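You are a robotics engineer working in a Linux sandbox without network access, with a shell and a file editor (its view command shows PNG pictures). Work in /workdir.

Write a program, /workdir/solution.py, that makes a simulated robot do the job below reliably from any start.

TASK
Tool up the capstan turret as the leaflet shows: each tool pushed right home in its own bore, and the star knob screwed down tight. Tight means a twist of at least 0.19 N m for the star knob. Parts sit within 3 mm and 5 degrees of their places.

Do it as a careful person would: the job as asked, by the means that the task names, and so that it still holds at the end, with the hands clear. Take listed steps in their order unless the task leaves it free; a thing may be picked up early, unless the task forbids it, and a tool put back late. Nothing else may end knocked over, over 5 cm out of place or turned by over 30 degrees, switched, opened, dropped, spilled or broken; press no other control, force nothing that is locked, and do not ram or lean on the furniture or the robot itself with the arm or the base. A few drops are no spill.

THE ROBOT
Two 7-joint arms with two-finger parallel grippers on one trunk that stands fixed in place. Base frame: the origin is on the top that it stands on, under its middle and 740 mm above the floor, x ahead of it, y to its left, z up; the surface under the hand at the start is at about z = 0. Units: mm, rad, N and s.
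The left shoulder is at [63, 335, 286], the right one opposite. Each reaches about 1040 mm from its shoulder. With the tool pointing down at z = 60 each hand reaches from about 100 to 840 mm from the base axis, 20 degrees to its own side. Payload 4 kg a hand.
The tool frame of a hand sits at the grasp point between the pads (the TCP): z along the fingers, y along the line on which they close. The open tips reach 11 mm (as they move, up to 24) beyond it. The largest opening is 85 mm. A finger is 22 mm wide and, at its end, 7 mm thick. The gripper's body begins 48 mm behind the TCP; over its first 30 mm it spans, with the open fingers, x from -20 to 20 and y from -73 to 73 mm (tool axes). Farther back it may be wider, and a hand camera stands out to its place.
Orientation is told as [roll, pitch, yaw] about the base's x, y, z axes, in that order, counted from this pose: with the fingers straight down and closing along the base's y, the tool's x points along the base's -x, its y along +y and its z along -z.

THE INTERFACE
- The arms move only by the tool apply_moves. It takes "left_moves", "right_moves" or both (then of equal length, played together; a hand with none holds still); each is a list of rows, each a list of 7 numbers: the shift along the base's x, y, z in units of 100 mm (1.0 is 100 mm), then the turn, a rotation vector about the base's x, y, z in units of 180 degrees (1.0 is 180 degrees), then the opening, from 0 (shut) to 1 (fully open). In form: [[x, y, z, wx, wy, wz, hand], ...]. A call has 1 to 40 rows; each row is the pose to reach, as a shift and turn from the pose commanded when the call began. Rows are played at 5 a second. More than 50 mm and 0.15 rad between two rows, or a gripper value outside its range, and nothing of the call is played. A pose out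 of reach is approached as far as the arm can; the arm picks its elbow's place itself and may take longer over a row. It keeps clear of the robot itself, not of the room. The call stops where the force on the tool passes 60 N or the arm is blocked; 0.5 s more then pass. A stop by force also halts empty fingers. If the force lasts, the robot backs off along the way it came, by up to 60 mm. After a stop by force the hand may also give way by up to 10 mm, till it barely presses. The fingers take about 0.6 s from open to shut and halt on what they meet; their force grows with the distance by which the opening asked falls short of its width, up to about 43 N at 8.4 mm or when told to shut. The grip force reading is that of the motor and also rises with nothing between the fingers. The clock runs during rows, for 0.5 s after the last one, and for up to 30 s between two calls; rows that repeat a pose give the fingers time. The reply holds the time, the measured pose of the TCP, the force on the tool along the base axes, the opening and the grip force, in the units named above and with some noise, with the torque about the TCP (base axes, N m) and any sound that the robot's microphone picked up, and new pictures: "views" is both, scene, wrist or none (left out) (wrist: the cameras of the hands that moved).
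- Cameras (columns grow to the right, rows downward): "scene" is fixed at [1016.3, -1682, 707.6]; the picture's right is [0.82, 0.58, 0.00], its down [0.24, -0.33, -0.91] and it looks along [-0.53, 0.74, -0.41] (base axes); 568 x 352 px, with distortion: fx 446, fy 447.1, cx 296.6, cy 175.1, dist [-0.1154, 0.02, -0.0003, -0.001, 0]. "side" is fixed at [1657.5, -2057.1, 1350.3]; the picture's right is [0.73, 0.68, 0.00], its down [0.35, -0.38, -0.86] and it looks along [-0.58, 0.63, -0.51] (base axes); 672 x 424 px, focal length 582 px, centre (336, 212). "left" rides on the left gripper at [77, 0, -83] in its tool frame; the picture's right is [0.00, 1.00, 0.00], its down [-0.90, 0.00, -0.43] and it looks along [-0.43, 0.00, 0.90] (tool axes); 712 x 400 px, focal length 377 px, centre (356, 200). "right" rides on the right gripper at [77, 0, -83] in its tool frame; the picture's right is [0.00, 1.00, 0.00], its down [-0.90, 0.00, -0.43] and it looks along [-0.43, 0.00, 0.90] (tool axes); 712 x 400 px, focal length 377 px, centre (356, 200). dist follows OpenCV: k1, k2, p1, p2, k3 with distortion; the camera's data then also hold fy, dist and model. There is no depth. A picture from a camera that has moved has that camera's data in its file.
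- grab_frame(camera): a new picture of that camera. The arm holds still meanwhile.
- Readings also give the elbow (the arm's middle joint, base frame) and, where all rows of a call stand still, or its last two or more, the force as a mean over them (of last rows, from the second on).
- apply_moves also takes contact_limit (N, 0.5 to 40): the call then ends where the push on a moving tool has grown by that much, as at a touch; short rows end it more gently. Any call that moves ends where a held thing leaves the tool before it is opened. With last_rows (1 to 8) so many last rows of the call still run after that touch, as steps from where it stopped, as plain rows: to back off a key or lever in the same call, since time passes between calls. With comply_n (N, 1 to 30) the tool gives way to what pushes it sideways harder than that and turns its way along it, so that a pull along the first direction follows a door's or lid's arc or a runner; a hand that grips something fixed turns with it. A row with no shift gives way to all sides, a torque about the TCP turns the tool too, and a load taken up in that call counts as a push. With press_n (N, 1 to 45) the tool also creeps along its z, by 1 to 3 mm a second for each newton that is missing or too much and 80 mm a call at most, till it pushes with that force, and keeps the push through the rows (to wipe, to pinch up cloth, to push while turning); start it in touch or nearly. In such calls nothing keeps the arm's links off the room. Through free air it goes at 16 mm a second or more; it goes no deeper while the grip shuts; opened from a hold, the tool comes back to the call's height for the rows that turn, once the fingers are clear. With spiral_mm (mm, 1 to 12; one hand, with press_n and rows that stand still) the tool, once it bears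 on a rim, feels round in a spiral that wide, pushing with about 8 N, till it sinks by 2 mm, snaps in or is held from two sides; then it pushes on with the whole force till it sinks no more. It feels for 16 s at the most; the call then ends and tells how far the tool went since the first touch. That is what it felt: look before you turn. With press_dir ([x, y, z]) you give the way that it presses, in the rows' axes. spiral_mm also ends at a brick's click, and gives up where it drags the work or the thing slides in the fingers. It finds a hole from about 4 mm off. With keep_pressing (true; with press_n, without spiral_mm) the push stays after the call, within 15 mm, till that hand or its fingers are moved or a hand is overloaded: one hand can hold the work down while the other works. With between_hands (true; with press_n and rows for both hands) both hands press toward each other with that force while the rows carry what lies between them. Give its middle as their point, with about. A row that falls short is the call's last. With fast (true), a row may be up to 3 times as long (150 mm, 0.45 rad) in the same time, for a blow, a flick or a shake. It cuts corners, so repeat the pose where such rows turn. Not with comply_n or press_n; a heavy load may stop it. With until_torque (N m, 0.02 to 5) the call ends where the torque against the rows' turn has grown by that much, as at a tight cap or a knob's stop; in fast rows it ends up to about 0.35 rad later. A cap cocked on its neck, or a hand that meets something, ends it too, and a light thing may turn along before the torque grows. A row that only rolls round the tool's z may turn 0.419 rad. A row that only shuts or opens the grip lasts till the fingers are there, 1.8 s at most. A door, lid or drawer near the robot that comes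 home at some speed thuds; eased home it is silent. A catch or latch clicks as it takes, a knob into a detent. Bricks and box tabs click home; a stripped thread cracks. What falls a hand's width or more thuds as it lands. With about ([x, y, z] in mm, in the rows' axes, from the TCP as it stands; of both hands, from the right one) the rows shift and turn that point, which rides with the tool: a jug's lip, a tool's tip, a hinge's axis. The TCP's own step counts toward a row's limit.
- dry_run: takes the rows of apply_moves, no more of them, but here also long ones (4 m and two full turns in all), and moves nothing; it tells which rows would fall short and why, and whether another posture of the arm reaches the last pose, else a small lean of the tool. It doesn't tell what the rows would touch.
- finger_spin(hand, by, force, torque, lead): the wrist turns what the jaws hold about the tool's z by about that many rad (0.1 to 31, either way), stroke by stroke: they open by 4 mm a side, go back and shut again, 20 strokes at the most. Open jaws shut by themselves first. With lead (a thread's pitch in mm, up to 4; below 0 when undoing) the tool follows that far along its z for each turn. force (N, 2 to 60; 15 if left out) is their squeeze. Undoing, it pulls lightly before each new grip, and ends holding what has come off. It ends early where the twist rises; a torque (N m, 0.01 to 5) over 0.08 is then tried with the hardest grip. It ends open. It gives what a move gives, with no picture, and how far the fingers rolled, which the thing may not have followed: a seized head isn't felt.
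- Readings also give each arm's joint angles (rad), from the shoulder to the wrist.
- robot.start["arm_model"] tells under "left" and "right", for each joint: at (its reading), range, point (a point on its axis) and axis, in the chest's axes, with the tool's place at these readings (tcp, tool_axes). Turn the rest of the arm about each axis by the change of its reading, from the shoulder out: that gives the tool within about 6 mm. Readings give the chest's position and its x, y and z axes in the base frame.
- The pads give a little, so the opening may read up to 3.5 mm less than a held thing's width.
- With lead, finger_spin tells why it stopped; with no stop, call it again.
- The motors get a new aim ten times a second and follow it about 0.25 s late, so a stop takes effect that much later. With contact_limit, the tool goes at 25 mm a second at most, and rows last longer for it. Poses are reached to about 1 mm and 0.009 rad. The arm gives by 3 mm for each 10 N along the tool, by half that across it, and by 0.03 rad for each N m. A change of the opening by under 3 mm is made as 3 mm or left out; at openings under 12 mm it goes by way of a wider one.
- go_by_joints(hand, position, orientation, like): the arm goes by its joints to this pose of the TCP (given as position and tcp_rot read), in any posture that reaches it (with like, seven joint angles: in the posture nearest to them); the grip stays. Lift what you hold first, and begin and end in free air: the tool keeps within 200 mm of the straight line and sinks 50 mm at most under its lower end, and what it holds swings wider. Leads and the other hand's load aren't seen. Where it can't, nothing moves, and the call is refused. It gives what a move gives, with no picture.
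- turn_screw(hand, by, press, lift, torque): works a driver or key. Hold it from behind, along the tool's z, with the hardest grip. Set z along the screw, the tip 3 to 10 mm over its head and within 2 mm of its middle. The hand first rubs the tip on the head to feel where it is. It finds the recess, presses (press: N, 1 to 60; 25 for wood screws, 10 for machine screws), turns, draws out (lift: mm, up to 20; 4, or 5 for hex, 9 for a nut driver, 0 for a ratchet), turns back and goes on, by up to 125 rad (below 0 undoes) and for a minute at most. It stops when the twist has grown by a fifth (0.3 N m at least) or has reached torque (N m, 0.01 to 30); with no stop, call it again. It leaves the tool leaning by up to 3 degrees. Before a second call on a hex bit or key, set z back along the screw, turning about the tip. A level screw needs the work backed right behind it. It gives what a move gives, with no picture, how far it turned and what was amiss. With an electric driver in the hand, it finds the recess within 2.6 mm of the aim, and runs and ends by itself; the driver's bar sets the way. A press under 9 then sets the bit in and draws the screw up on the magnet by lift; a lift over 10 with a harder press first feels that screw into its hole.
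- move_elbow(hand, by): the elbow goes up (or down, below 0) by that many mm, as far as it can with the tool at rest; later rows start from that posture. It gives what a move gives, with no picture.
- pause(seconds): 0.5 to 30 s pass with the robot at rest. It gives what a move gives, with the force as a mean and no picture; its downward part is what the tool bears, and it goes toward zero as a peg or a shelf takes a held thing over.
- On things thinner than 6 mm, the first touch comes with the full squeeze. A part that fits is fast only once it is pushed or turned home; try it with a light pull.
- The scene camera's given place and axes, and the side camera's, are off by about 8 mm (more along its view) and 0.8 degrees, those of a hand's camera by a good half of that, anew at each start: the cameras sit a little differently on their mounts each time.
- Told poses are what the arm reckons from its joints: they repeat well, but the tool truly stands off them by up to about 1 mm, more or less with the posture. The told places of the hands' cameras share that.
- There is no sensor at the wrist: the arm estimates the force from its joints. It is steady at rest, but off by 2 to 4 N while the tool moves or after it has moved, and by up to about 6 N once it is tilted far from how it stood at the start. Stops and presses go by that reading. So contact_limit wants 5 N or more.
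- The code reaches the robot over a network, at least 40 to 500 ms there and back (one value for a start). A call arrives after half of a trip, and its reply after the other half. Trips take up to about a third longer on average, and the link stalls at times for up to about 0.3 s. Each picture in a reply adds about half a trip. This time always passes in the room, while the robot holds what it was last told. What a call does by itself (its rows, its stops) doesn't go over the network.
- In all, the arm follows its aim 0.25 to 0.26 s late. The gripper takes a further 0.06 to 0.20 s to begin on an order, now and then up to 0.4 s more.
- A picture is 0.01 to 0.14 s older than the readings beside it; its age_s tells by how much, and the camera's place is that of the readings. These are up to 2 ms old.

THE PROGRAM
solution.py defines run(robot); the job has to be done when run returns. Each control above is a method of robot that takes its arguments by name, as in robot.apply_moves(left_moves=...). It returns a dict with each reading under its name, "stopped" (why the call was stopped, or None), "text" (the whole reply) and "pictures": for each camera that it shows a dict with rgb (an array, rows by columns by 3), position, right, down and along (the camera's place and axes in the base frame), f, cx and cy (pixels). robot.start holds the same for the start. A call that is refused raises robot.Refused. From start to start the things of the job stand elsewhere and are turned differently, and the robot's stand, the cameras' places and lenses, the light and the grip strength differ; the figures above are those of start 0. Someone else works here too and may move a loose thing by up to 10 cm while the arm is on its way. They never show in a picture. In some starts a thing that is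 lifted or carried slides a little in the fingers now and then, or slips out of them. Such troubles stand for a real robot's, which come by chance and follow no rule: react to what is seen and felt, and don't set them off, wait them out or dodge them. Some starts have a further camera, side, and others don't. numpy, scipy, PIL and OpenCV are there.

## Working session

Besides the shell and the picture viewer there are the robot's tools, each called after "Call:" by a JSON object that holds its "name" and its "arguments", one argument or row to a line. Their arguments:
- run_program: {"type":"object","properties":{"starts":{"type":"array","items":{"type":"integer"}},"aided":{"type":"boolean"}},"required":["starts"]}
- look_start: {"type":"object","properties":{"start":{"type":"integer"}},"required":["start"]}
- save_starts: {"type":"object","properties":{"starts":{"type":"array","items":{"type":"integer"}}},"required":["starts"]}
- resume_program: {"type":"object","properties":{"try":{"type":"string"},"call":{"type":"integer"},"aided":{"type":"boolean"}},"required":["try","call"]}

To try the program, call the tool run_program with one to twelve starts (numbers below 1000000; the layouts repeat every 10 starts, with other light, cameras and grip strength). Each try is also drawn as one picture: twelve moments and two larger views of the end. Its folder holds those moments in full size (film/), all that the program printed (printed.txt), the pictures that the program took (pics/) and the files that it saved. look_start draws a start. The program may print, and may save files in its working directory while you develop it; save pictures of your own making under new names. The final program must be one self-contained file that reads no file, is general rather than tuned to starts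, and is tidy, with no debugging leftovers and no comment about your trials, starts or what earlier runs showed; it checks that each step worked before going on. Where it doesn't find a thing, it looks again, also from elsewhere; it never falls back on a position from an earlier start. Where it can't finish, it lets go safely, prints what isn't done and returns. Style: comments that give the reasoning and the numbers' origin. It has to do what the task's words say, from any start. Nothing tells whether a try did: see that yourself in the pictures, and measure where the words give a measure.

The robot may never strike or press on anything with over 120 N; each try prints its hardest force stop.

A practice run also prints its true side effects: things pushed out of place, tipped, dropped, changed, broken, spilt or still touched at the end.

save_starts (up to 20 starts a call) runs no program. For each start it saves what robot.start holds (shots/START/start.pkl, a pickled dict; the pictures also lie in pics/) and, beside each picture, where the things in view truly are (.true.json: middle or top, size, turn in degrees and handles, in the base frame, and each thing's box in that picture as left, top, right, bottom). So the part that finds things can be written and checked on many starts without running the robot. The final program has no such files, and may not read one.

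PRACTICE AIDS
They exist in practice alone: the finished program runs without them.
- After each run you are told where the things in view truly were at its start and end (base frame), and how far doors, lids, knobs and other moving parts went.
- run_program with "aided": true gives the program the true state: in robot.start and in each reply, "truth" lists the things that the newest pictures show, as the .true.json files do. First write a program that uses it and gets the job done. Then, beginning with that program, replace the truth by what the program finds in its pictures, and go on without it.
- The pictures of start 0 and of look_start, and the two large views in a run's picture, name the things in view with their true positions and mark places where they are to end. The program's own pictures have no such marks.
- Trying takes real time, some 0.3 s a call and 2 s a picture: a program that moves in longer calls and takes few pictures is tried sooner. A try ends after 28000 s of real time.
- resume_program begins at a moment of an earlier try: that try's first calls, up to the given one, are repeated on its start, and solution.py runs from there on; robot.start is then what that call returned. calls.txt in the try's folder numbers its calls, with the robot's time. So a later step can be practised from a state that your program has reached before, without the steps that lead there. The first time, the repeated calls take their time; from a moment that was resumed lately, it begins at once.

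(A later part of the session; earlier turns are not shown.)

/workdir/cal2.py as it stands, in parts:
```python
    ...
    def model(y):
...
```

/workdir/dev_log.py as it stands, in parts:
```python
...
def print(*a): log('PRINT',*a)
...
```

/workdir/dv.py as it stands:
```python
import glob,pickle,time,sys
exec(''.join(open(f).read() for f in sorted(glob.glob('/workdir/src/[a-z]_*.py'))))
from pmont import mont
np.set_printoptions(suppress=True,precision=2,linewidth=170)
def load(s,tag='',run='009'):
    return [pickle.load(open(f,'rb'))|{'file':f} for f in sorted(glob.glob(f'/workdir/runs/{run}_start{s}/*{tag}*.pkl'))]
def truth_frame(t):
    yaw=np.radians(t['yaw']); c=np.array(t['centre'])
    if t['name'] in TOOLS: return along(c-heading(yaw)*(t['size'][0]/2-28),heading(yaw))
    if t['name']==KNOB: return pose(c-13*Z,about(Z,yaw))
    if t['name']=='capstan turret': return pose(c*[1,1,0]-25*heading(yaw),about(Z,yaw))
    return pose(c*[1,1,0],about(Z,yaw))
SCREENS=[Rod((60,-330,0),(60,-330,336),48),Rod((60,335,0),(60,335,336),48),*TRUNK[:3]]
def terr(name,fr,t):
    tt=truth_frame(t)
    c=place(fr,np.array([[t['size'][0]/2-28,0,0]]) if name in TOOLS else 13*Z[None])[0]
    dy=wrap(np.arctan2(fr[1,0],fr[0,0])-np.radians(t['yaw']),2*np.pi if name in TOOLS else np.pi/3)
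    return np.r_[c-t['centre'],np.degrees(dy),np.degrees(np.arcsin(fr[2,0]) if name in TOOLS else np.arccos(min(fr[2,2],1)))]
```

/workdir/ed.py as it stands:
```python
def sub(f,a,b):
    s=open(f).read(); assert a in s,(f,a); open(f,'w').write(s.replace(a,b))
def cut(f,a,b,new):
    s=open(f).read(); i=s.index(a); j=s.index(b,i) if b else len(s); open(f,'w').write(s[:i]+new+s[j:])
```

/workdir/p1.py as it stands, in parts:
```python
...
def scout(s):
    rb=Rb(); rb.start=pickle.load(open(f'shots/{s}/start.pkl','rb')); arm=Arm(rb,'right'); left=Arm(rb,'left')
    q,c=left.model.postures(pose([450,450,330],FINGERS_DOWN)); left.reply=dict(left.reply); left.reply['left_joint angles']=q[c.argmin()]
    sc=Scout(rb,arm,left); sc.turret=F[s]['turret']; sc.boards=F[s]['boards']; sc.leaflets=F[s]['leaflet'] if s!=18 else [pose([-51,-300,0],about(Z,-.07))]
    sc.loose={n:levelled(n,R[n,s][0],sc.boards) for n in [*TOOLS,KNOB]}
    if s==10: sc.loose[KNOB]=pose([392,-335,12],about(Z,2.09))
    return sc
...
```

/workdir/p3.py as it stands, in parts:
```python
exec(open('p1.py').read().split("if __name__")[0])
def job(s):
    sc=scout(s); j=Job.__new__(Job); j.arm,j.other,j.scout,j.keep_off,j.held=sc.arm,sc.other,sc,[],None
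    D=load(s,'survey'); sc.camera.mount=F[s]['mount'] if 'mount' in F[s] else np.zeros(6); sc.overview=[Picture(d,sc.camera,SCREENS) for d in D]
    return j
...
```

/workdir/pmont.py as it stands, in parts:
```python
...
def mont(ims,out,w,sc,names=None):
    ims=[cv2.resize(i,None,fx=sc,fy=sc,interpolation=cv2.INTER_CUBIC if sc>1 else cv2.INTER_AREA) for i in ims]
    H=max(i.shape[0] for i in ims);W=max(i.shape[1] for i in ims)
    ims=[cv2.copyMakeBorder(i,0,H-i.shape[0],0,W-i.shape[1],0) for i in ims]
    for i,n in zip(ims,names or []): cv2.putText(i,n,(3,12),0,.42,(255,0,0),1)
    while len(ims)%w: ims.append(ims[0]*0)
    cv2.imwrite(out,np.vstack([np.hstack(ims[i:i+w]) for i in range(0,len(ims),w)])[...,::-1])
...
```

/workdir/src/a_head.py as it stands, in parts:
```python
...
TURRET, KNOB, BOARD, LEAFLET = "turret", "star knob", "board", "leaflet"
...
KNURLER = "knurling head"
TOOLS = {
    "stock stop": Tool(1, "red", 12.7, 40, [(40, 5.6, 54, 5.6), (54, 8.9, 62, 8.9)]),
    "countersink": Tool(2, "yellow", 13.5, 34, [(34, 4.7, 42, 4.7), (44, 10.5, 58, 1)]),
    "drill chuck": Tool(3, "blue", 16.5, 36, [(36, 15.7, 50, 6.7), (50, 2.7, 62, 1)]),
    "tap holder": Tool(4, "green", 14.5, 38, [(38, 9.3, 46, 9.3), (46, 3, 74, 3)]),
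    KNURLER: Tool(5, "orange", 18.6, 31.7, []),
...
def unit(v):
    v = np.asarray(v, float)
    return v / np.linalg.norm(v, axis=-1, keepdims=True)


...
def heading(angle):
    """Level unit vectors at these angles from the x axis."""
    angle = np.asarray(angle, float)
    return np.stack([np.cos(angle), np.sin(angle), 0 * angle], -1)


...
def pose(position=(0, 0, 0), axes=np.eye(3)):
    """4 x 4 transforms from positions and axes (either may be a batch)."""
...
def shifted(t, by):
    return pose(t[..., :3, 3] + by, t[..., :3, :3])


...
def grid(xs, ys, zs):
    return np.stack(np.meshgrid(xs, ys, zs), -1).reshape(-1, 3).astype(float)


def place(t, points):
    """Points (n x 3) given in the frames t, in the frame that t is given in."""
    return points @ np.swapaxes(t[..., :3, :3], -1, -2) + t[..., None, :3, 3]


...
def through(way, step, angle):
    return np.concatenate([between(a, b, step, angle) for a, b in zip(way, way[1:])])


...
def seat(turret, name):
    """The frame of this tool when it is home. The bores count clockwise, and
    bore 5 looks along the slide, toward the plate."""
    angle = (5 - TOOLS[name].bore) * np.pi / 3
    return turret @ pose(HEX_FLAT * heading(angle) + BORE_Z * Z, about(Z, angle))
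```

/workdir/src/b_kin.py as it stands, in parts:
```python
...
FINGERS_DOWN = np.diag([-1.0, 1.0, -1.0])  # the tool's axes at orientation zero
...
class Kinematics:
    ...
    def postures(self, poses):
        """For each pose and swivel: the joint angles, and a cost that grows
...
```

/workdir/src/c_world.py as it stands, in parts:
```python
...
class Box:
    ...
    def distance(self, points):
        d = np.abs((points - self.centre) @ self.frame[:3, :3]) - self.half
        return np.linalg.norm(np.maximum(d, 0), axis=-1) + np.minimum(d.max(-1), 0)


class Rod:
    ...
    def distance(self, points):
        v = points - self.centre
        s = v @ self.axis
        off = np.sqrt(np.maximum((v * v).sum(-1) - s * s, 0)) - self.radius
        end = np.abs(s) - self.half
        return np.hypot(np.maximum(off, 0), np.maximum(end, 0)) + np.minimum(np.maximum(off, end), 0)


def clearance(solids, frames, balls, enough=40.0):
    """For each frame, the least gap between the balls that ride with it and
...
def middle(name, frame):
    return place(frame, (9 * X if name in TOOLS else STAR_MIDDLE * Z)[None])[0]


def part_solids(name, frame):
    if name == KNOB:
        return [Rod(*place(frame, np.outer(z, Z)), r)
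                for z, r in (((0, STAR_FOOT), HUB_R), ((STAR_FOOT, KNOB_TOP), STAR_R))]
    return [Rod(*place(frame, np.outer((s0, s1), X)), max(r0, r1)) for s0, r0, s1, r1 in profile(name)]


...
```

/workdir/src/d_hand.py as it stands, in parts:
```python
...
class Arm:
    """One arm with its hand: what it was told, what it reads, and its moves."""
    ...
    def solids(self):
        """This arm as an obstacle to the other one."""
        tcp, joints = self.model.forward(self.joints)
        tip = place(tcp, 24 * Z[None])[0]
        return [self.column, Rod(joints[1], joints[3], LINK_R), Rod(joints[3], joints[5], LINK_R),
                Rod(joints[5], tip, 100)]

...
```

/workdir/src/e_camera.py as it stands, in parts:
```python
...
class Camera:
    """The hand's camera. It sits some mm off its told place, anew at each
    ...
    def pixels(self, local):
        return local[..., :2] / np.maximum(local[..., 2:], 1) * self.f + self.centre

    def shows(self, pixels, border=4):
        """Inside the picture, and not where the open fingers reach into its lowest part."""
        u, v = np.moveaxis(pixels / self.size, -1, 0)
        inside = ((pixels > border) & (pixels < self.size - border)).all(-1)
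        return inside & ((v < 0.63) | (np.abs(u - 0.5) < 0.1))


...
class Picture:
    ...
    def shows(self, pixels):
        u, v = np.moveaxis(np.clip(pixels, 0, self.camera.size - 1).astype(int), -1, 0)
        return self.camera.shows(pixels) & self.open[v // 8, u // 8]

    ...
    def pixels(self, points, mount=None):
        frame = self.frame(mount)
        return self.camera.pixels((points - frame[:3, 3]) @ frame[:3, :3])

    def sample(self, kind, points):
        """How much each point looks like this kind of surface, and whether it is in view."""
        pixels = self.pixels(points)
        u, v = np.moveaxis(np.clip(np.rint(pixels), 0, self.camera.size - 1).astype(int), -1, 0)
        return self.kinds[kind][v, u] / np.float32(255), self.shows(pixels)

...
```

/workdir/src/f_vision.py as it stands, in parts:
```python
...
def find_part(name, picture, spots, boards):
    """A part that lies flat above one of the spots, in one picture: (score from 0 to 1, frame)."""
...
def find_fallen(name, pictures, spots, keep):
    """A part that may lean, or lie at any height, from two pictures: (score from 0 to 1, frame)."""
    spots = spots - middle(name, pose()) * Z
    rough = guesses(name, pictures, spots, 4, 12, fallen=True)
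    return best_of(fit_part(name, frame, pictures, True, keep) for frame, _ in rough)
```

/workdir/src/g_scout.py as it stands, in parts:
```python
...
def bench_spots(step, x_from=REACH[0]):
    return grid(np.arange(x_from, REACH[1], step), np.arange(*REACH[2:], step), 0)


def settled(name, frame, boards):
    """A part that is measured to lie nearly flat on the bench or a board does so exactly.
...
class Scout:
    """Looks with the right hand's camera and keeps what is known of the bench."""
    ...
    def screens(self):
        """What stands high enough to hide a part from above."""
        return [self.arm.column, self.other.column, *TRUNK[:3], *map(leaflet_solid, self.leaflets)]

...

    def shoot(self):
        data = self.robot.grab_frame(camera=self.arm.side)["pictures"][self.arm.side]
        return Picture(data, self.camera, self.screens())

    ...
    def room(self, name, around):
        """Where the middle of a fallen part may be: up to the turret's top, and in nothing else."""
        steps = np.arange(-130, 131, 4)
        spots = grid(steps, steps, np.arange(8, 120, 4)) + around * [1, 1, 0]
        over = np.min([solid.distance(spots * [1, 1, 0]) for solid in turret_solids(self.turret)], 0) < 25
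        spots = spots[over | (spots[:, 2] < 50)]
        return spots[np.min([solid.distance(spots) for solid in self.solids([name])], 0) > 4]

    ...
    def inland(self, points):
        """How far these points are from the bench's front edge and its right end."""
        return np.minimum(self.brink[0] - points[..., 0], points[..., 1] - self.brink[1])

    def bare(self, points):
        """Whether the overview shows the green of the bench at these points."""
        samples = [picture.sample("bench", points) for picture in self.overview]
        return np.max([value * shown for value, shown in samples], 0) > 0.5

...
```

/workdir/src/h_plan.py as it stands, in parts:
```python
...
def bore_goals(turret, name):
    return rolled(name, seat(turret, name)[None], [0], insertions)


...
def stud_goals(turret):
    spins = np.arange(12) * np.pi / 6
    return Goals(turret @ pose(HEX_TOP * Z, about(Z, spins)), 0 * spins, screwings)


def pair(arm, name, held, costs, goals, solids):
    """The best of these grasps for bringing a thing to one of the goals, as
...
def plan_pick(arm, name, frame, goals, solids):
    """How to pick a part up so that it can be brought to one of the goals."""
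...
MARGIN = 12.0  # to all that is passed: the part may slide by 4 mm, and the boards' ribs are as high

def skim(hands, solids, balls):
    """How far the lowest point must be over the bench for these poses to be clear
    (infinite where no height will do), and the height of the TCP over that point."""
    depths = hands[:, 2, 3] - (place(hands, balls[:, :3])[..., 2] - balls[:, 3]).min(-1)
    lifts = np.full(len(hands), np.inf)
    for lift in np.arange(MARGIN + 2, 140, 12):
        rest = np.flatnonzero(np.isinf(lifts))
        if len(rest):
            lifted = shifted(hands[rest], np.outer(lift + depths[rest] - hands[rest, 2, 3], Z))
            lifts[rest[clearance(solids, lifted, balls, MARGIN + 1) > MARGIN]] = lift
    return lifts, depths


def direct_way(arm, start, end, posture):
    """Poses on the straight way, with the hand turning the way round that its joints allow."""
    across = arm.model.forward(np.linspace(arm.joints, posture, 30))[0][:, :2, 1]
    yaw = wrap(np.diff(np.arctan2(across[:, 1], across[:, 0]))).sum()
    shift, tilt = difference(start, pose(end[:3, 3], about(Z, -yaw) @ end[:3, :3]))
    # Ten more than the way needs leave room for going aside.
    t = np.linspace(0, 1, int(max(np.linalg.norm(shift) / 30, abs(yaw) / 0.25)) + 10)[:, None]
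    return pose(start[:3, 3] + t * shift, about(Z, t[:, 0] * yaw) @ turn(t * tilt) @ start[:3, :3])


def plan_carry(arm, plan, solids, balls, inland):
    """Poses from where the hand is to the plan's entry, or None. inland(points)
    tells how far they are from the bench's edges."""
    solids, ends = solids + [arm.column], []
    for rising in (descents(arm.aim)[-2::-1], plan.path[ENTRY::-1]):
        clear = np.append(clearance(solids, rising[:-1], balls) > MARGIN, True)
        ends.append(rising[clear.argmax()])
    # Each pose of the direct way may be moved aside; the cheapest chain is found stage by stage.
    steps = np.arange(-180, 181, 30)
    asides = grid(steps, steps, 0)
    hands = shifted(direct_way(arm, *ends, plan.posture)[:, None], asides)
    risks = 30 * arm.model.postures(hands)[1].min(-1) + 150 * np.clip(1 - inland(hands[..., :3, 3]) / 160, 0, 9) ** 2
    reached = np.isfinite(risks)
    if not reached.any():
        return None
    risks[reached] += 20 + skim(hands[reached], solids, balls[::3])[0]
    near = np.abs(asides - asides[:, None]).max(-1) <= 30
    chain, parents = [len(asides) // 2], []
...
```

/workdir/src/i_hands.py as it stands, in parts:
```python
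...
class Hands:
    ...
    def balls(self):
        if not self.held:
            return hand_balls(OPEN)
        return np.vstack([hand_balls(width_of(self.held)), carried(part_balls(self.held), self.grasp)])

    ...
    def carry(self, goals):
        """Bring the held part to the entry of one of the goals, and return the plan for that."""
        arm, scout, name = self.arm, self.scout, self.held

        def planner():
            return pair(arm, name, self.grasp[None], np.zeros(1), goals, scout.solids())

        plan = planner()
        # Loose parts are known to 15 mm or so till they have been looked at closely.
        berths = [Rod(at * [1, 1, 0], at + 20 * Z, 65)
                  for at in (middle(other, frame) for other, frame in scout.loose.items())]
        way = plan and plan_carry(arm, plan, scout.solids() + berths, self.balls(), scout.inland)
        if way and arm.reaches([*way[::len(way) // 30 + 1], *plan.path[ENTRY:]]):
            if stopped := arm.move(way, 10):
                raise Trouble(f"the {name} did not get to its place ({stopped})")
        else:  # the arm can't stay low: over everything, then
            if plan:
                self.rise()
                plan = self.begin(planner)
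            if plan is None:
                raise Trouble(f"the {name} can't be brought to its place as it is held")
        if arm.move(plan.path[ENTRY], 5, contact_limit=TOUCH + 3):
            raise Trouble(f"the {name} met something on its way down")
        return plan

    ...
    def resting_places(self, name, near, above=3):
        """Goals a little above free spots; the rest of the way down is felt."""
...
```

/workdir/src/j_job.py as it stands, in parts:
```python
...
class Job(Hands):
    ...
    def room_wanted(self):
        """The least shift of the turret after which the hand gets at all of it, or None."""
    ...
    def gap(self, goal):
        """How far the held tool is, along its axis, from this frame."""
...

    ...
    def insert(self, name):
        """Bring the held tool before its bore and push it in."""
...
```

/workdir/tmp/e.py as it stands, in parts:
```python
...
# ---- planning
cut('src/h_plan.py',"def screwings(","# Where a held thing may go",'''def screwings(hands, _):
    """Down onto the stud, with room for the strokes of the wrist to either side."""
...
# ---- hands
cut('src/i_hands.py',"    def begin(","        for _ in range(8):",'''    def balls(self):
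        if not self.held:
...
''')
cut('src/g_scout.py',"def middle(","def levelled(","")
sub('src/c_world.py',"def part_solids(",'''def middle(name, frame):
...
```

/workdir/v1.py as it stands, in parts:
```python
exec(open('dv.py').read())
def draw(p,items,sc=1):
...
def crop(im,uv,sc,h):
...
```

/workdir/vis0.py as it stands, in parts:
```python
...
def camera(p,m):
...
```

```bash
cd /workdir && sed -i 's/levelled(/settled(/' p1.py && cat > p5.py <<'EOF'
exec(open('p3.py').read().split("if __name__")[0])
def put(arm,t,near):
    q,c=arm.model.postures(t); c=c+np.abs(q-near).sum(-1); arm.reply=dict(arm.reply); arm.reply['right_joint angles']=q[c.argmin()]; arm.aim=t
ims=[]
for s in [int(a) for a in sys.argv[1:]]:
    j=job(s); sc=j.scout; arm=j.arm
    green = bench_spots(10)[sc.bare(bench_spots(10))]; sc.brink = np.percentile(green[:, 0], 99), np.percentile(green[:, 1], 1)
    sh=j.room_wanted(); print(s,'brink',sc.brink,'shift',sh)
    if sh is not None: sc.turret=shifted(sc.turret,sh)
    im=np.full((600,1400,3),255,np.uint8); P=lambda p:(int(p[1]+1170),int(p[0]+40))
    pts=grid(np.arange(-40,560,3),np.arange(-1170,230,3),20)
    d=np.min([so.distance(pts) for so in sc.solids()],0)
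    for p in pts[d<0]: cv2.circle(im,P(p),2,(150,150,150),-1)
    cv2.line(im,P([sc.brink[0],-1170]),P([sc.brink[0],230]),(0,0,0)); cv2.line(im,P([0,sc.brink[1]]),P([560,sc.brink[1]]),(0,0,0))
    for n in sorted(TOOLS,key=lambda n:np.linalg.norm(sc.loose[n][:3,3]-sc.turret[:3,3]))+[KNOB]:
        goals=bore_goals(sc.turret,n) if n in TOOLS else stud_goals(sc.turret); tag=''
        p=plan_pick(arm,n,sc.loose[n],goals,sc.solids([n]))
        if p is None:
            goals=j.resting_places(n,sc.loose[n][:3,3]); p=plan_pick(arm,n,sc.loose[n],goals,sc.solids([n])); tag='*'
        if p is None: print(n,'NONE'); continue
        put(arm,p.path[-1],p.posture); j.held,j.grasp=n,p.grasp; del sc.loose[n]; t0=time.time()
        plan=pair(arm,n,j.grasp[None],np.zeros(1),goals,sc.solids())
        berths = [Rod(at * [1, 1, 0], at + 20 * Z, 65) for at in (middle(other, frame) for other, frame in sc.loose.items())]
        way=plan_carry(arm,plan,sc.solids()+berths,j.balls(),sc.inland)
        if way is None: print('  ',n,tag,'no way')
        else:
            rows=through([arm.aim,*way],10,0.1); gap=clearance(sc.solids(),rows,j.balls()); z=np.array([middle(n,r@j.grasp) for r in rows])
            q,c=arm.model.postures(rows); qq=q[np.arange(len(q)),c.argmin(1)]
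            print('  ',n,tag,'rows',len(rows),'len %.0f direct %.0f'%(np.linalg.norm(np.diff(z,axis=0),axis=1).sum(),np.linalg.norm(z[0]-z[-1])),'z mean %.0f max %.0f'%(z[:,2].mean(),z[:,2].max()),'gap %.1f'%gap[5:-3].min(),'reach',np.isfinite(c.min(1)).all(),'jump %.2f'%np.abs(np.diff(qq,axis=0)).max(),'%.1fs'%(time.time()-t0))
            for a in z: cv2.circle(im,P(a),2,(int(min(255,a[2]*1.7)),0,int(255-min(255,a[2]*1.7))),-1)
        j.held=None
        if n in TOOLS: sc.mounted[n]=seat(pose(),n)
    ims.append(im)
mont(ims,'tmp/m%s.png'%sys.argv[1],2,.55)
EOF
(python p5.py 10 11 12 13 14 > tmp/a.txt 2>&1 &  python p5.py 15 16 17 18 19 > tmp/b.txt 2>&1; wait); cat tmp/a.txt tmp/b.txt
```

```text
Traceback (most recent call last):
  File "/workdir/p5.py", line 1, in <module>
    exec(open('p3.py').read().split("if __name__")[0])
    ~~~~^^^^^^^^^^^^^^^^^^^^^^^^^^^^^^^^^^^^^^^^^^^^^^
  File "<string>", line 1
    exec(open('p1.py').read().split("
                                    ^
SyntaxError: unterminated string literal (detected at line 1)
Traceback (most recent call last):
  File "/workdir/p5.py", line 1, in <module>
    exec(open('p3.py').read().split("if __name__")[0])
    ~~~~^^^^^^^^^^^^^^^^^^^^^^^^^^^^^^^^^^^^^^^^^^^^^^
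  File "<string>", line 1
    exec(open('p1.py').read().split("
                                    ^
SyntaxError: unterminated string literal (detected at line 1)
```

```bash
cd /workdir && sed -i '1s/.*/exec(open("p3.py").read().rsplit("if __name__",1)[0])/' p5.py && (python p5.py 10 11 12 13 14 > tmp/a.txt 2>&1 &  python p5.py 15 16 17 18 19 > tmp/b.txt 2>&1; wait); cat tmp/a.txt tmp/b.txt
```

```text
10 brink (np.float64(460.0), np.float64(-1170.0)) shift None
   countersink  rows 56 len 402 direct 199 z mean 40 max 64 gap 12.9 reach True jump 0.03 1.6s
   stock stop  rows 76 len 285 direct 129 z mean 32 max 64 gap 13.4 reach True jump 0.39 2.5s
   drill chuck  rows 86 len 453 direct 181 z mean 54 max 115 gap -0.9 reach True jump 0.38 3.8s
   die holder  rows 39 len 278 direct 201 z mean 45 max 64 gap 12.8 reach True jump 0.03 1.0s
   tap holder  rows 73 len 547 direct 341 z mean 42 max 64 gap 12.5 reach True jump 0.59 1.7s
   knurling head  rows 137 len 1074 direct 546 z mean 52 max 93 gap -2.5 reach True jump 0.31 5.9s
   star knob  rows 57 len 485 direct 385 z mean 73 max 136 gap 12.0 reach True jump 0.04 2.1s
11 brink (np.float64(460.0), np.float64(-1170.0)) shift None
   drill chuck  rows 59 len 454 direct 248 z mean 40 max 64 gap 14.0 reach True jump 0.34 1.9s
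   die holder  rows 41 len 289 direct 200 z mean 44 max 64 gap 14.0 reach True jump 0.03 1.0s
   knurling head  rows 85 len 716 direct 426 z mean 48 max 69 gap 8.6 reach True jump 0.08 1.8s
   countersink  rows 85 len 726 direct 458 z mean 41 max 64 gap 12.9 reach True jump 5.48 3.7s
   stock stop  rows 63 len 436 direct 350 z mean 49 max 87 gap 14.0 reach True jump 0.11 2.6s
   tap holder * rows 48 len 357 direct 213 z mean 34 max 55 gap 14.0 reach True jump 0.05 0.4s
   star knob  rows 79 len 558 direct 347 z mean 65 max 136 gap 12.0 reach True jump 0.10 1.8s
12 brink (np.float64(460.0), np.float64(-1166.3)) shift None
   countersink  rows 46 len 315 direct 206 z mean 37 max 64 gap 14.0 reach True jump 0.37 3.5s
   drill chuck  rows 56 len 352 direct 226 z mean 43 max 64 gap 12.1 reach True jump 0.08 1.8s
   tap holder  rows 66 len 486 direct 261 z mean 58 max 101 gap 12.4 reach True jump 1.00 1.8s
   knurling head  rows 88 len 752 direct 473 z mean 51 max 81 gap 12.9 reach True jump 0.32 4.0s
   stock stop  rows 71 len 517 direct 390 z mean 42 max 64 gap 13.0 reach True jump 0.29 3.0s
   die holder  rows 61 len 517 direct 402 z mean 49 max 71 gap 12.6 reach True jump 0.06 1.8s
   star knob  rows 70 len 585 direct 383 z mean 66 max 136 gap 12.0 reach True jump 0.03 1.9s
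13 brink (np.float64(410.0), np.float64(-910.0)) shift [ 88.66 -15.47   0.  ]
knurling head NONE
   stock stop  rows 76 len 283 direct 183 z mean 46 max 64 gap 13.9 reach True jump 0.57 2.2s
   drill chuck  rows 64 len 386 direct 275 z mean 44 max 64 gap 14.0 reach True jump 0.52 1.1s
   die holder  rows 79 len 632 direct 291 z mean 68 max 117 gap 14.0 reach True jump 0.64 1.4s
   countersink  rows 130 len 1044 direct 599 z mean 65 max 124 gap 12.0 reach True jump 5.49 2.3s
   tap holder  rows 66 len 613 direct 496 z mean 40 max 64 gap 12.3 reach True jump 0.47 2.1s
   star knob  rows 66 len 552 direct 387 z mean 68 max 136 gap 12.1 reach True jump 0.77 1.5s
14 brink (np.float64(460.0), np.float64(-1170.0)) shift None
   countersink  rows 59 len 455 direct 172 z mean 63 max 100 gap 12.9 reach True jump 0.03 1.9s
   tap holder  rows 38 len 87 direct 62 z mean 35 max 64 gap 14.0 reach True jump 0.05 3.8s
   stock stop  rows 60 len 414 direct 226 z mean 42 max 75 gap 12.3 reach True jump 0.40 2.5s
   knurling head  rows 74 len 584 direct 258 z mean 66 max 105 gap -1.2 reach True jump 0.05 2.7s
   die holder  rows 57 len 307 direct 201 z mean 50 max 64 gap 13.4 reach True jump 0.10 2.4s
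   drill chuck  rows 71 len 591 direct 315 z mean 43 max 90 gap 7.0 reach True jump 0.06 3.0s
   star knob  rows 60 len 504 direct 403 z mean 75 max 140 gap 12.0 reach True jump 0.09 1.4s
15 brink (np.float64(460.0), np.float64(-1170.0)) shift None
   knurling head  rows 46 len 300 direct 194 z mean 50 max 69 gap 13.0 reach True jump 0.06 2.0s
   die holder  rows 61 len 466 direct 213 z mean 64 max 95 gap 12.9 reach True jump 0.64 1.3s
   drill chuck  rows 60 len 488 direct 261 z mean 42 max 69 gap 13.7 reach True jump 0.04 1.6s
   stock stop  rows 53 len 286 direct 244 z mean 40 max 64 gap 14.0 reach True jump 0.39 2.1s
   countersink * rows 75 len 512 direct 225 z mean 32 max 54 gap 14.0 reach True jump 0.07 0.7s
   tap holder  rows 80 len 683 direct 396 z mean 55 max 89 gap 13.0 reach True jump 0.49 2.4s
   star knob * rows 30 len 158 direct 142 z mean 39 max 45 gap 14.0 reach True jump 0.03 0.2s
16 brink (np.float64(460.0), np.float64(-1170.0)) shift None
   drill chuck  rows 56 len 414 direct 232 z mean 45 max 64 gap 14.0 reach True jump 0.38 1.9s
   die holder  rows 43 len 150 direct 120 z mean 38 max 64 gap 12.2 reach True jump 0.06 1.8s
   countersink  rows 79 len 647 direct 359 z mean 40 max 64 gap 12.4 reach True jump 0.48 2.2s
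   knurling head  rows 71 len 581 direct 360 z mean 45 max 69 gap 13.0 reach True jump 0.05 2.3s
   stock stop  rows 38 len 267 direct 189 z mean 39 max 64 gap 14.0 reach True jump 0.38 1.1s
   tap holder  rows 97 len 840 direct 305 z mean 79 max 125 gap 12.3 reach False jump 5.81 1.0s
   star knob  rows 61 len 490 direct 346 z mean 70 max 136 gap 12.0 reach True jump 0.03 1.5s
17 brink (np.float64(460.0), np.float64(-1170.0)) shift None
   drill chuck  rows 62 len 443 direct 194 z mean 55 max 91 gap 12.1 reach True jump 0.07 1.6s
   stock stop  rows 37 len 242 direct 216 z mean 45 max 64 gap 13.4 reach True jump 0.36 1.9s
   knurling head  rows 86 len 698 direct 352 z mean 53 max 93 gap 5.0 reach True jump 0.33 1.6s
   countersink  rows 87 len 745 direct 371 z mean 48 max 100 gap 10.5 reach True jump 5.18 2.8s
   tap holder  rows 81 len 687 direct 458 z mean 46 max 64 gap 13.3 reach True jump 0.96 1.9s
   die holder  rows 65 len 574 direct 445 z mean 43 max 64 gap 14.0 reach True jump 0.05 1.4s
   star knob  rows 81 len 679 direct 432 z mean 66 max 136 gap 12.1 reach True jump 0.04 1.5s
18 brink (np.float64(410.0), np.float64(-910.0)) shift [88.14 18.19  0.  ]
   stock stop  rows 44 len 147 direct 116 z mean 40 max 64 gap 13.8 reach True jump 0.54 1.3s
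   tap holder  rows 40 len 277 direct 203 z mean 51 max 64 gap 13.1 reach False jump 1.33 2.0s
   knurling head  rows 77 len 627 direct 338 z mean 81 max 141 gap 12.3 reach True jump 0.04 2.2s
   die holder  rows 68 len 558 direct 334 z mean 54 max 82 gap 13.2 reach True jump 0.55 1.7s
   countersink  rows 70 len 592 direct 393 z mean 83 max 135 gap 12.1 reach True jump 0.04 2.0s
   drill chuck  rows 51 len 463 direct 404 z mean 42 max 64 gap 12.7 reach True jump 0.49 1.0s
   star knob  rows 76 len 572 direct 368 z mean 69 max 136 gap 12.0 reach True jump 0.71 1.5s
19 brink (np.float64(410.0), np.float64(-910.0)) shift [69.89 -3.94  0.  ]
   tap holder  rows 78 len 461 direct 174 z mean 57 max 101 gap 12.2 reach False jump 1.26 2.2s
   countersink * rows 76 len 643 direct 364 z mean 43 max 63 gap 14.0 reach True jump 0.74 1.7s
   knurling head  no way
   drill chuck  rows 62 len 383 direct 266 z mean 44 max 64 gap 14.0 reach True jump 1.63 1.8s
   stock stop  rows 56 len 438 direct 294 z mean 54 max 99 gap 4.8 reach True jump 0.57 1.0s
   die holder  rows 54 len 376 direct 289 z mean 54 max 70 gap 12.4 reach True jump 0.06 1.8s
   star knob  rows 77 len 653 direct 410 z mean 71 max 140 gap 14.0 reach False jump 1.95 1.2s
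```

View /workdir/tmp/m10.png

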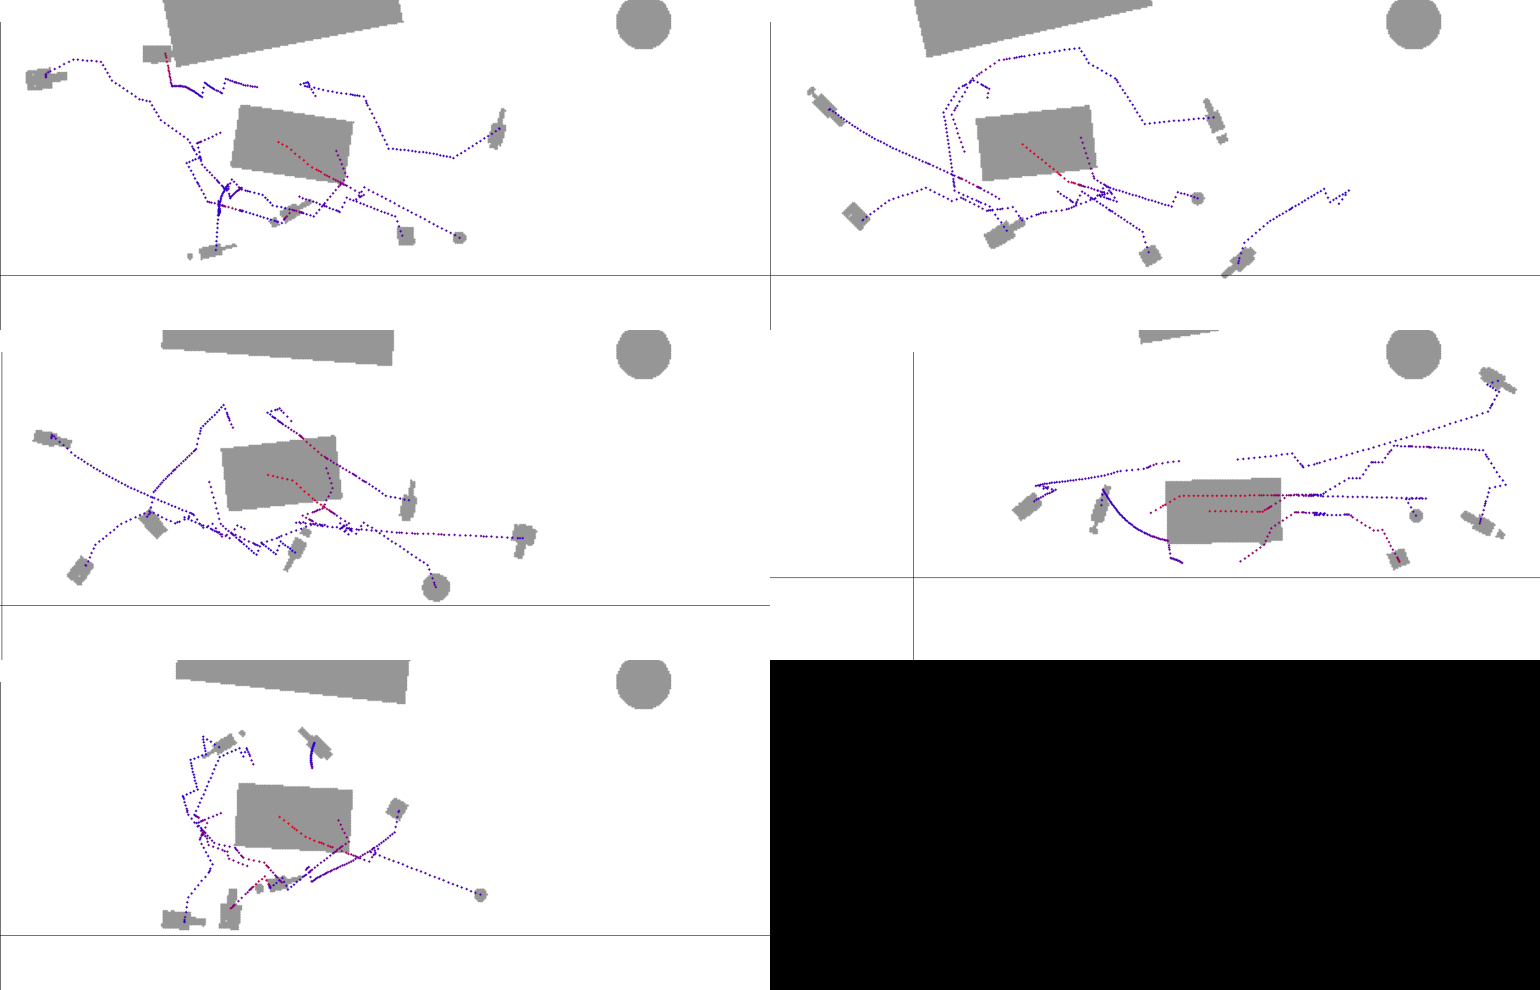

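```bash
cd /workdir && PYTHONPATH=. python - <<'EOF'
from ed import *
cut('src/h_plan.py','def skim(','def direct_way','''def skim(hands, solids, balls, margin):
    """How far the lowest point must be over the bench for these poses to be clear
    (infinite where no height will do), and the height of the TCP over that point."""
    depths = hands[:, 2, 3] - (place(hands, balls[:, :3])[..., 2] - balls[:, 3]).min(-1)
    lifts = np.full(len(hands), np.inf)
    for lift in np.arange(margin + 2, 150, 12):
        rest = np.flatnonzero(np.isinf(lifts))
        if len(rest):
            lifted = shifted(hands[rest], np.outer(lift + depths[rest] - hands[rest, 2, 3], Z))
            lifts[rest[clearance(solids, lifted, balls, margin + 1) > margin]] = lift
    return lifts, depths


''')
cut('src/h_plan.py','    asides = grid(steps, steps, 0)','\n\n\n# ' if False else None,'''    asides, direct = grid(steps, steps, 0), direct_way(arm, *ends, plan.posture)
    hands = shifted(direct[:, None], asides)
    risks = 30 * arm.model.postures(hands)[1].min(-1)
    risks += 150 * np.clip(1 - inland(hands[..., :3, 3]) / 160, 0, 9) ** 2
    reached = np.isfinite(risks)
    risks[reached] += 15 + skim(hands[reached], solids, balls[::3], MARGIN + 6)[0]
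    near = np.abs(asides - asides[:, None]).max(-1) <= 30
    chain, parents = [len(asides) // 2], []
    totals = np.where(asides.any(1), np.inf, 0)
    for before, now, risk in zip(hands, hands[1:], risks[1:]):
        lengths = np.linalg.norm(now[:, None, :2, 3] - before[:, :2, 3], axis=-1) + 10
        options = np.where(near, totals + lengths * np.minimum(risk, 1e4)[:, None], np.inf)
        parents.append(options.argmin(1))
        totals = options.min(1)
    for parent in parents[::-1]:
        chain.insert(0, parent[chain[0]])
    aside = asides[chain]
    aside[1:-1] = (aside[:-2] + 2 * aside[1:-1] + aside[2:]) / 4  # rounds the corners
    way = through(shifted(direct, aside), 10, 0.1)
    lifts, depths = skim(way, solids, balls, MARGIN)
    if np.isinf(lifts).any():
        return None
    way[:, 2, 3] = maximum_filter1d(lifts + depths, 5)  # up before a thing, down only after it
    return [ends[0], *way, ends[1]] if clearance(solids, way, balls).min() > MARGIN / 2 else None


''')
cut('src/i_hands.py','        # Loose parts are known','        if way and','''        way = plan and plan_carry(arm, plan, scout.solids() + scout.berths(), self.balls(), scout.inland)
''')
sub('src/g_scout.py','    def shoot(self):','''    def berths(self):
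        """Room to keep out of in passing: round the loose parts, which are known to 15 mm or so
        till they have been looked at closely, and under the tools that jut from the turret."""
        spots = [middle(name, frame) for name, frame in self.loose.items()]
        under = [solid for name, frame in self.mounted.items()
                 for solid in part_solids(name, shifted(self.turret @ frame, -35 * Z))]
        return [Rod(at * [1, 1, 0], at + 20 * Z, 65) for at in spots] + under

    def shoot(self):''')
cut('p5.py','        berths =','        if way is None','        way=plan_carry(arm,plan,sc.solids()+sc.berths(),j.balls(),sc.inland)\n')
EOF
tail -5 src/h_plan.py | cat -A | cut -c1-80; head -3 src/i_hands.py; (python p5.py 10 11 12 13 14 > tmp/a.txt 2>&1 &  python p5.py 15 16 17 18 19 > tmp/b.txt 2>&1; wait); cat tmp/a.txt tmp/b.txt | awk '/no way|NONE|False|brink|Error|error|line/ || ($0 ~ /gap/ && $(NF-5)<11)'
```

```text
        return None$
    way[:, 2, 3] = maximum_filter1d(lifts + depths, 5)  # up before a thing, dow
    return [ends[0], *way, ends[1]] if clearance(solids, way, balls).min() > MAR
$
$
# ------------------------------------------------------------------- handling

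TOUCH = 7.0  # N: a push that stands out from the arm's own error of 2 to 4 N
10 brink (np.float64(460.0), np.float64(-1170.0)) shift None
   drill chuck  rows 83 len 423 direct 181 z mean 54 max 115 gap -0.9 reach True jump 0.38 4.9s
11 brink (np.float64(460.0), np.float64(-1170.0)) shift None
12 brink (np.float64(460.0), np.float64(-1166.3)) shift None
13 brink (np.float64(410.0), np.float64(-910.0)) shift [ 88.66 -15.47   0.  ]
knurling head NONE
14 brink (np.float64(460.0), np.float64(-1170.0)) shift None
15 brink (np.float64(460.0), np.float64(-1170.0)) shift None
16 brink (np.float64(460.0), np.float64(-1170.0)) shift None
   tap holder  rows 97 len 820 direct 305 z mean 80 max 125 gap 12.3 reach False jump 5.81 1.5s
17 brink (np.float64(460.0), np.float64(-1170.0)) shift None
18 brink (np.float64(410.0), np.float64(-910.0)) shift [88.14 18.19  0.  ]
   tap holder  rows 37 len 257 direct 203 z mean 52 max 64 gap 13.1 reach False jump 1.33 2.4s
19 brink (np.float64(410.0), np.float64(-910.0)) shift [69.89 -3.94  0.  ]
   tap holder  rows 74 len 434 direct 174 z mean 57 max 101 gap 12.2 reach False jump 1.28 2.1s
   knurling head  no way
```

```bash
cd /workdir && cat > q4.py <<'EOF'
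exec(open('v1.py').read().rsplit("if __name__",1)[0])
class Rb: pass
def mk(d,s):
    rb=Rb(); rb.start=pickle.load(open(f'shots/{s%10}/start.pkl','rb')); arm=Arm(rb,'right'); left=Arm(rb,'left')
    q,c=left.model.postures(pose([450,450,330],FINGERS_DOWN)); left.reply=dict(left.reply); left.reply['left_joint angles']=q[c.argmin()]
    sc=Scout(rb,arm,left); sc.camera=Camera(d); sc.camera.mount,sc.camera.cast,sc.camera.level=d['mount'],d['cast'],d['level']
    sc.turret,sc.boards,sc.leaflets,sc.loose,sc.mounted=d['turret'],d['boards'],d['leaflets'],dict(d['loose']),dict(d['mounted']); return sc
CASES=[(25,KNURLER,(323,-701,26)),(23,'countersink',(323,-466,24)),(24,KNOB,(249,-624,101)),(23,KNOB,(99,-468,13)),(24,KNOB,(382,-173,13)),(25,KNOB,(214,-325,27))]
if __name__=='__main__':
  ims=[]
  for s,n,c in CASES:
    c=np.array(c,float); D=[]
    for f in sorted(glob.glob(f'runs/017_start{s}/*.pkl')):
        d=pickle.load(open(f,'rb')); t=[t for t in d['truth'] or [] if t['name']==n and np.linalg.norm(np.array(t['centre'])-c)<4]
        if t and np.linalg.norm(np.array(d['position'])-c)<420 and not d['held']: D.append(d|{'t':t[0],'f':f})
    if not D: print(s,n,'no pics'); continue
    sc=mk(D[0],s); sc.loose.pop(n,None); sc.mounted.pop(n,None)
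    D=[d for d in D if (lambda p:p.shows(p.pixels(c[None]))[0])(Picture(d,sc.camera,sc.screens()))]
    D=sorted(D,key=lambda d:np.linalg.norm(np.array(d['position'])-c))[:8]
    best=max(((a,b) for a in D for b in D),key=lambda ab:min(np.linalg.norm(unit(ab[0]['position']-c)-unit(ab[1]['position']-c)),.7)-sum(np.linalg.norm(d['position']-c) for d in ab)/600)
    P=[Picture(d,sc.camera,sc.screens()) for d in best]; t0=time.time()
    print(s,n,len(D),[d['f'][-14:] for d in best],[np.linalg.norm(d['position']-c).round() for d in best],best[0]['t']['size'],best[0]['t']['yaw'])
    for p in P:
        s1,f1=find_part(n,p,sc.spots(n,c),sc.boards); print('   flat %.2f'%s1,f1 is not None and terr(n,f1,best[0]['t']))
    t0=time.time(); score,f=find_fallen(n,P,sc.room(n,c+[20,-30,0]),sc.past_turret)
    print('   fallen %.2f'%score,f is not None and terr(n,f,best[0]['t']),'%.1fs'%(time.time()-t0),f is not None and settled(n,f,sc.boards)[2,2])
    for p in P: ims.append(crop(draw(p,[(n,f)] if f is not None else [],2),p.pixels(c[None])[0],2,80))
  mont(ims,'tmp/m.png',4,1)
EOF
python q4.py
```

```text
Traceback (most recent call last):
  File "/workdir/q4.py", line 18, in <module>
    D=[d for d in D if (lambda p:p.shows(p.pixels(c[None]))[0])(Picture(d,sc.camera,sc.screens()))]
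                                                                ~~~~~~~^^^^^^^^^^^^^^^^^^^^^^^^^^
  File "<string>", line 605, in __init__
  File "<string>", line 610, in screen
TypeError: ufunc 'divide' not supported for the input types, and the inputs could not be safely coerced to any supported types according to the casting rule ''safe''
```

```bash
cd /workdir && cat > tmp/t.py <<'EOF'
exec(open('q4.py').read().rsplit("if __name__",1)[0])
f=sorted(glob.glob('runs/017_start25/*.pkl'))[30]; d=pickle.load(open(f,'rb')); print({k:type(v) for k,v in d.items()}); print(d['f'])
EOF
python tmp/t.py; sed -i "s/D.append(d|{'t':t\[0\],'f':f})/D.append(d|{'t':t[0],'file':f})/; s/d\['f'\]\[-14:\]/d['file'][-14:]/" q4.py; python q4.py
```

```text
{'position': <class 'numpy.ndarray'>, 'right': <class 'numpy.ndarray'>, 'down': <class 'numpy.ndarray'>, 'along': <class 'numpy.ndarray'>, 'f': <class 'float'>, 'cx': <class 'float'>, 'cy': <class 'float'>, 'age_s': <class 'float'>, 'rgb': <class 'numpy.ndarray'>, 'truth': <class 'list'>, 'hand': <class 'numpy.ndarray'>, 'q': <class 'numpy.ndarray'>, 'mount': <class 'numpy.ndarray'>, 'cast': <class 'numpy.ndarray'>, 'level': <class 'numpy.float32'>, 'turret': <class 'numpy.ndarray'>, 'boards': <class 'list'>, 'leaflets': <class 'list'>, 'loose': <class 'dict'>, 'mounted': <class 'dict'>, 'held': <class 'NoneType'>, 'grasp': <class 'numpy.ndarray'>}
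376.7
25 knurling head 8 ['037_locate.pkl', '057_locate.pkl'] [np.float64(181.0), np.float64(183.0)] [74.0, 37.0, 37.0] 25.0
   flat 0.22 [-0.9   3.37 -9.63 -7.2   0.2 ]
   flat 0.25 [ 5.75  1.84 -4.29 12.6  -4.21]
   fallen 0.65 [  0.02   0.06   0.35   0.25 -24.36] 4.3s 0.7760484635336466
23 countersink 8 ['153_locate.pkl', '485_locate.pkl'] [np.float64(177.0), np.float64(179.0)] [86.0, 27.0, 27.0] -88.0
   flat 0.23 [ 2.11 -8.03 -8.62 -7.89 -1.32]
   flat 0.21 [ 1.57  1.53 -8.25 -1.02  2.29]
   fallen 0.67 [  0.61  -0.02   0.57   0.48 -29.47] 4.0s 0.8705006954116522
24 star knob 8 ['399_locate.pkl', 'fit_turret.pkl'] [np.float64(101.0), np.float64(238.0)] [45.0, 49.0, 26.0] -30.0
   flat 0.15 [  4.43 112.91 -87.11  -1.21  36.58]
   flat 0.25 [ 55.4  -77.77 -90.37  22.64  37.87]
   fallen 0.17 [-25.29  27.53 -66.31   1.14  39.71] 6.8s 0.7692767007158307
23 star knob 8 ['561_locate.pkl', '567_locate.pkl'] [np.float64(185.0), np.float64(187.0)] [45.0, 49.0, 26.0] 175.0
   flat 0.36 [ 0.37  1.65 -6.54  6.23 32.25]
   flat 0.31 [ 7.66  0.8  -0.32 -1.66  5.56]
   fallen 0.23 [ 1.06  0.89 -8.17 -0.13  1.53] 2.7s -0.9996433627496041
24 star knob 8 ['338_locate.pkl', '345_locate.pkl'] [np.float64(186.0), np.float64(186.0)] [45.0, 49.0, 26.0] -153.0
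   flat 0.36 [ 5.24  0.44 -1.46  0.99  3.9 ]
   flat 0.48 [ 0.39  1.54 -2.64 13.91 36.58]
   fallen 0.39 [-0.22  0.12 -8.5  -0.23  0.96] 2.5s -0.9998603816407523
25 star knob 8 ['378_locate.pkl', '380_locate.pkl'] [np.float64(186.0), np.float64(186.0)] [45.0, 49.0, 26.0] -81.0
   flat 0.49 [-0.01 -1.47 -6.31 -0.04  4.01]
   flat 0.40 [ 3.1   2.96 -4.88 -0.45  5.17]
   fallen 0.33 [ 0.3   1.27 -9.74 -1.07  6.71] 2.7s -0.9931453974471902
```

View /workdir/tmp/m.png

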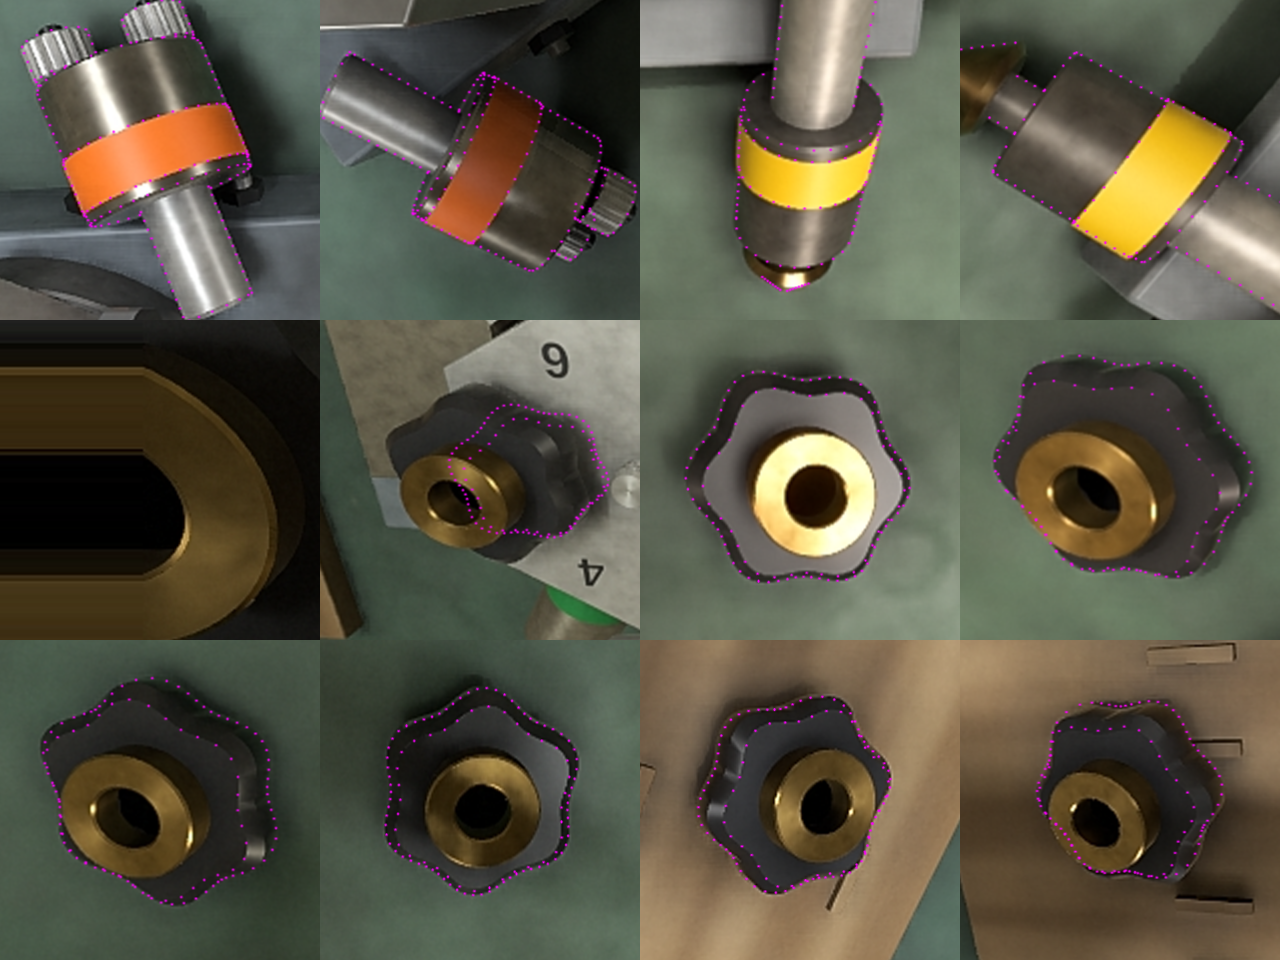

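```bash
cd /workdir && cat > tmp/t.py <<'EOF'
exec(open('q4.py').read().rsplit("if __name__",1)[0])
ring=heading(np.arange(12)*np.pi/6)
for s,n,c in CASES[2:]:
    c=np.array(c,float); k=0
    for f in sorted(glob.glob(f'runs/017_start{s}/*.pkl')):
        d=pickle.load(open(f,'rb')); t=[t for t in d['truth'] or [] if t['name']==n and np.linalg.norm(np.array(t['centre'])-c)<4]
        if t and 150<np.linalg.norm(np.array(d['position'])-c)<500 and not d['held'] and 'mount' in d:
            sc=mk(d,s); p=Picture(d,sc.camera,sc.screens())
            if not p.shows(p.pixels(c[None]))[0]: continue
            k+=1
            if k>5: break
            print(s,'%.0f'%np.linalg.norm(np.array(d['position'])-c),{a:round(float(p.sample(a,c+13*Z+9*ring)[0].mean()),2) for a in('yellow','orange','wood','grey')},{a:round(float(p.sample(a,c+3*Z+18*ring)[0].mean()),2) for a in('dark','grey')})
EOF
python tmp/t.py
```

```text
24 346 {'yellow': 0.02, 'orange': 0.01, 'wood': 0.91, 'grey': 0.03} {'dark': 0.15, 'grey': 0.99}
24 365 {'yellow': 0.58, 'orange': 0.23, 'wood': 0.17, 'grey': 0.0} {'dark': 0.49, 'grey': 0.51}
24 365 {'yellow': 0.73, 'orange': 0.2, 'wood': 0.04, 'grey': 0.0} {'dark': 0.67, 'grey': 0.67}
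24 365 {'yellow': 0.38, 'orange': 0.27, 'wood': 0.3, 'grey': 0.0} {'dark': 0.71, 'grey': 0.82}
24 397 {'yellow': 0.56, 'orange': 0.23, 'wood': 0.17, 'grey': 0.0} {'dark': 0.65, 'grey': 0.66}
23 448 {'yellow': 0.38, 'orange': 0.26, 'wood': 0.33, 'grey': 0.0} {'dark': 0.74, 'grey': 0.78}
23 191 {'yellow': 0.1, 'orange': 0.01, 'wood': 0.08, 'grey': 0.63} {'dark': 0.3, 'grey': 1.0}
23 189 {'yellow': 0.78, 'orange': 0.19, 'wood': 0.01, 'grey': 0.0} {'dark': 0.73, 'grey': 0.75}
23 187 {'yellow': 0.4, 'orange': 0.31, 'wood': 0.26, 'grey': 0.0} {'dark': 0.66, 'grey': 0.76}
23 185 {'yellow': 0.1, 'orange': 0.02, 'wood': 0.31, 'grey': 0.35} {'dark': 0.35, 'grey': 1.0}
24 440 {'yellow': 0.46, 'orange': 0.28, 'wood': 0.22, 'grey': 0.0} {'dark': 0.73, 'grey': 0.75}
24 192 {'yellow': 0.78, 'orange': 0.16, 'wood': 0.04, 'grey': 0.0} {'dark': 0.73, 'grey': 0.75}
24 190 {'yellow': 0.44, 'orange': 0.2, 'wood': 0.31, 'grey': 0.0} {'dark': 0.65, 'grey': 0.83}
24 194 {'yellow': 0.6, 'orange': 0.23, 'wood': 0.13, 'grey': 0.0} {'dark': 0.69, 'grey': 0.74}
24 191 {'yellow': 0.75, 'orange': 0.19, 'wood': 0.05, 'grey': 0.0} {'dark': 0.73, 'grey': 0.74}
25 486 {'yellow': 0.55, 'orange': 0.3, 'wood': 0.07, 'grey': 0.0} {'dark': 0.66, 'grey': 0.67}
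25 195 {'yellow': 0.46, 'orange': 0.37, 'wood': 0.08, 'grey': 0.0} {'dark': 0.73, 'grey': 0.74}
25 193 {'yellow': 0.48, 'orange': 0.36, 'wood': 0.1, 'grey': 0.0} {'dark': 0.8, 'grey': 0.82}
25 186 {'yellow': 0.47, 'orange': 0.4, 'wood': 0.07, 'grey': 0.0} {'dark': 0.73, 'grey': 0.74}
25 188 {'yellow': 0.7, 'orange': 0.28, 'wood': 0.0, 'grey': 0.0} {'dark': 0.68, 'grey': 0.69}
```

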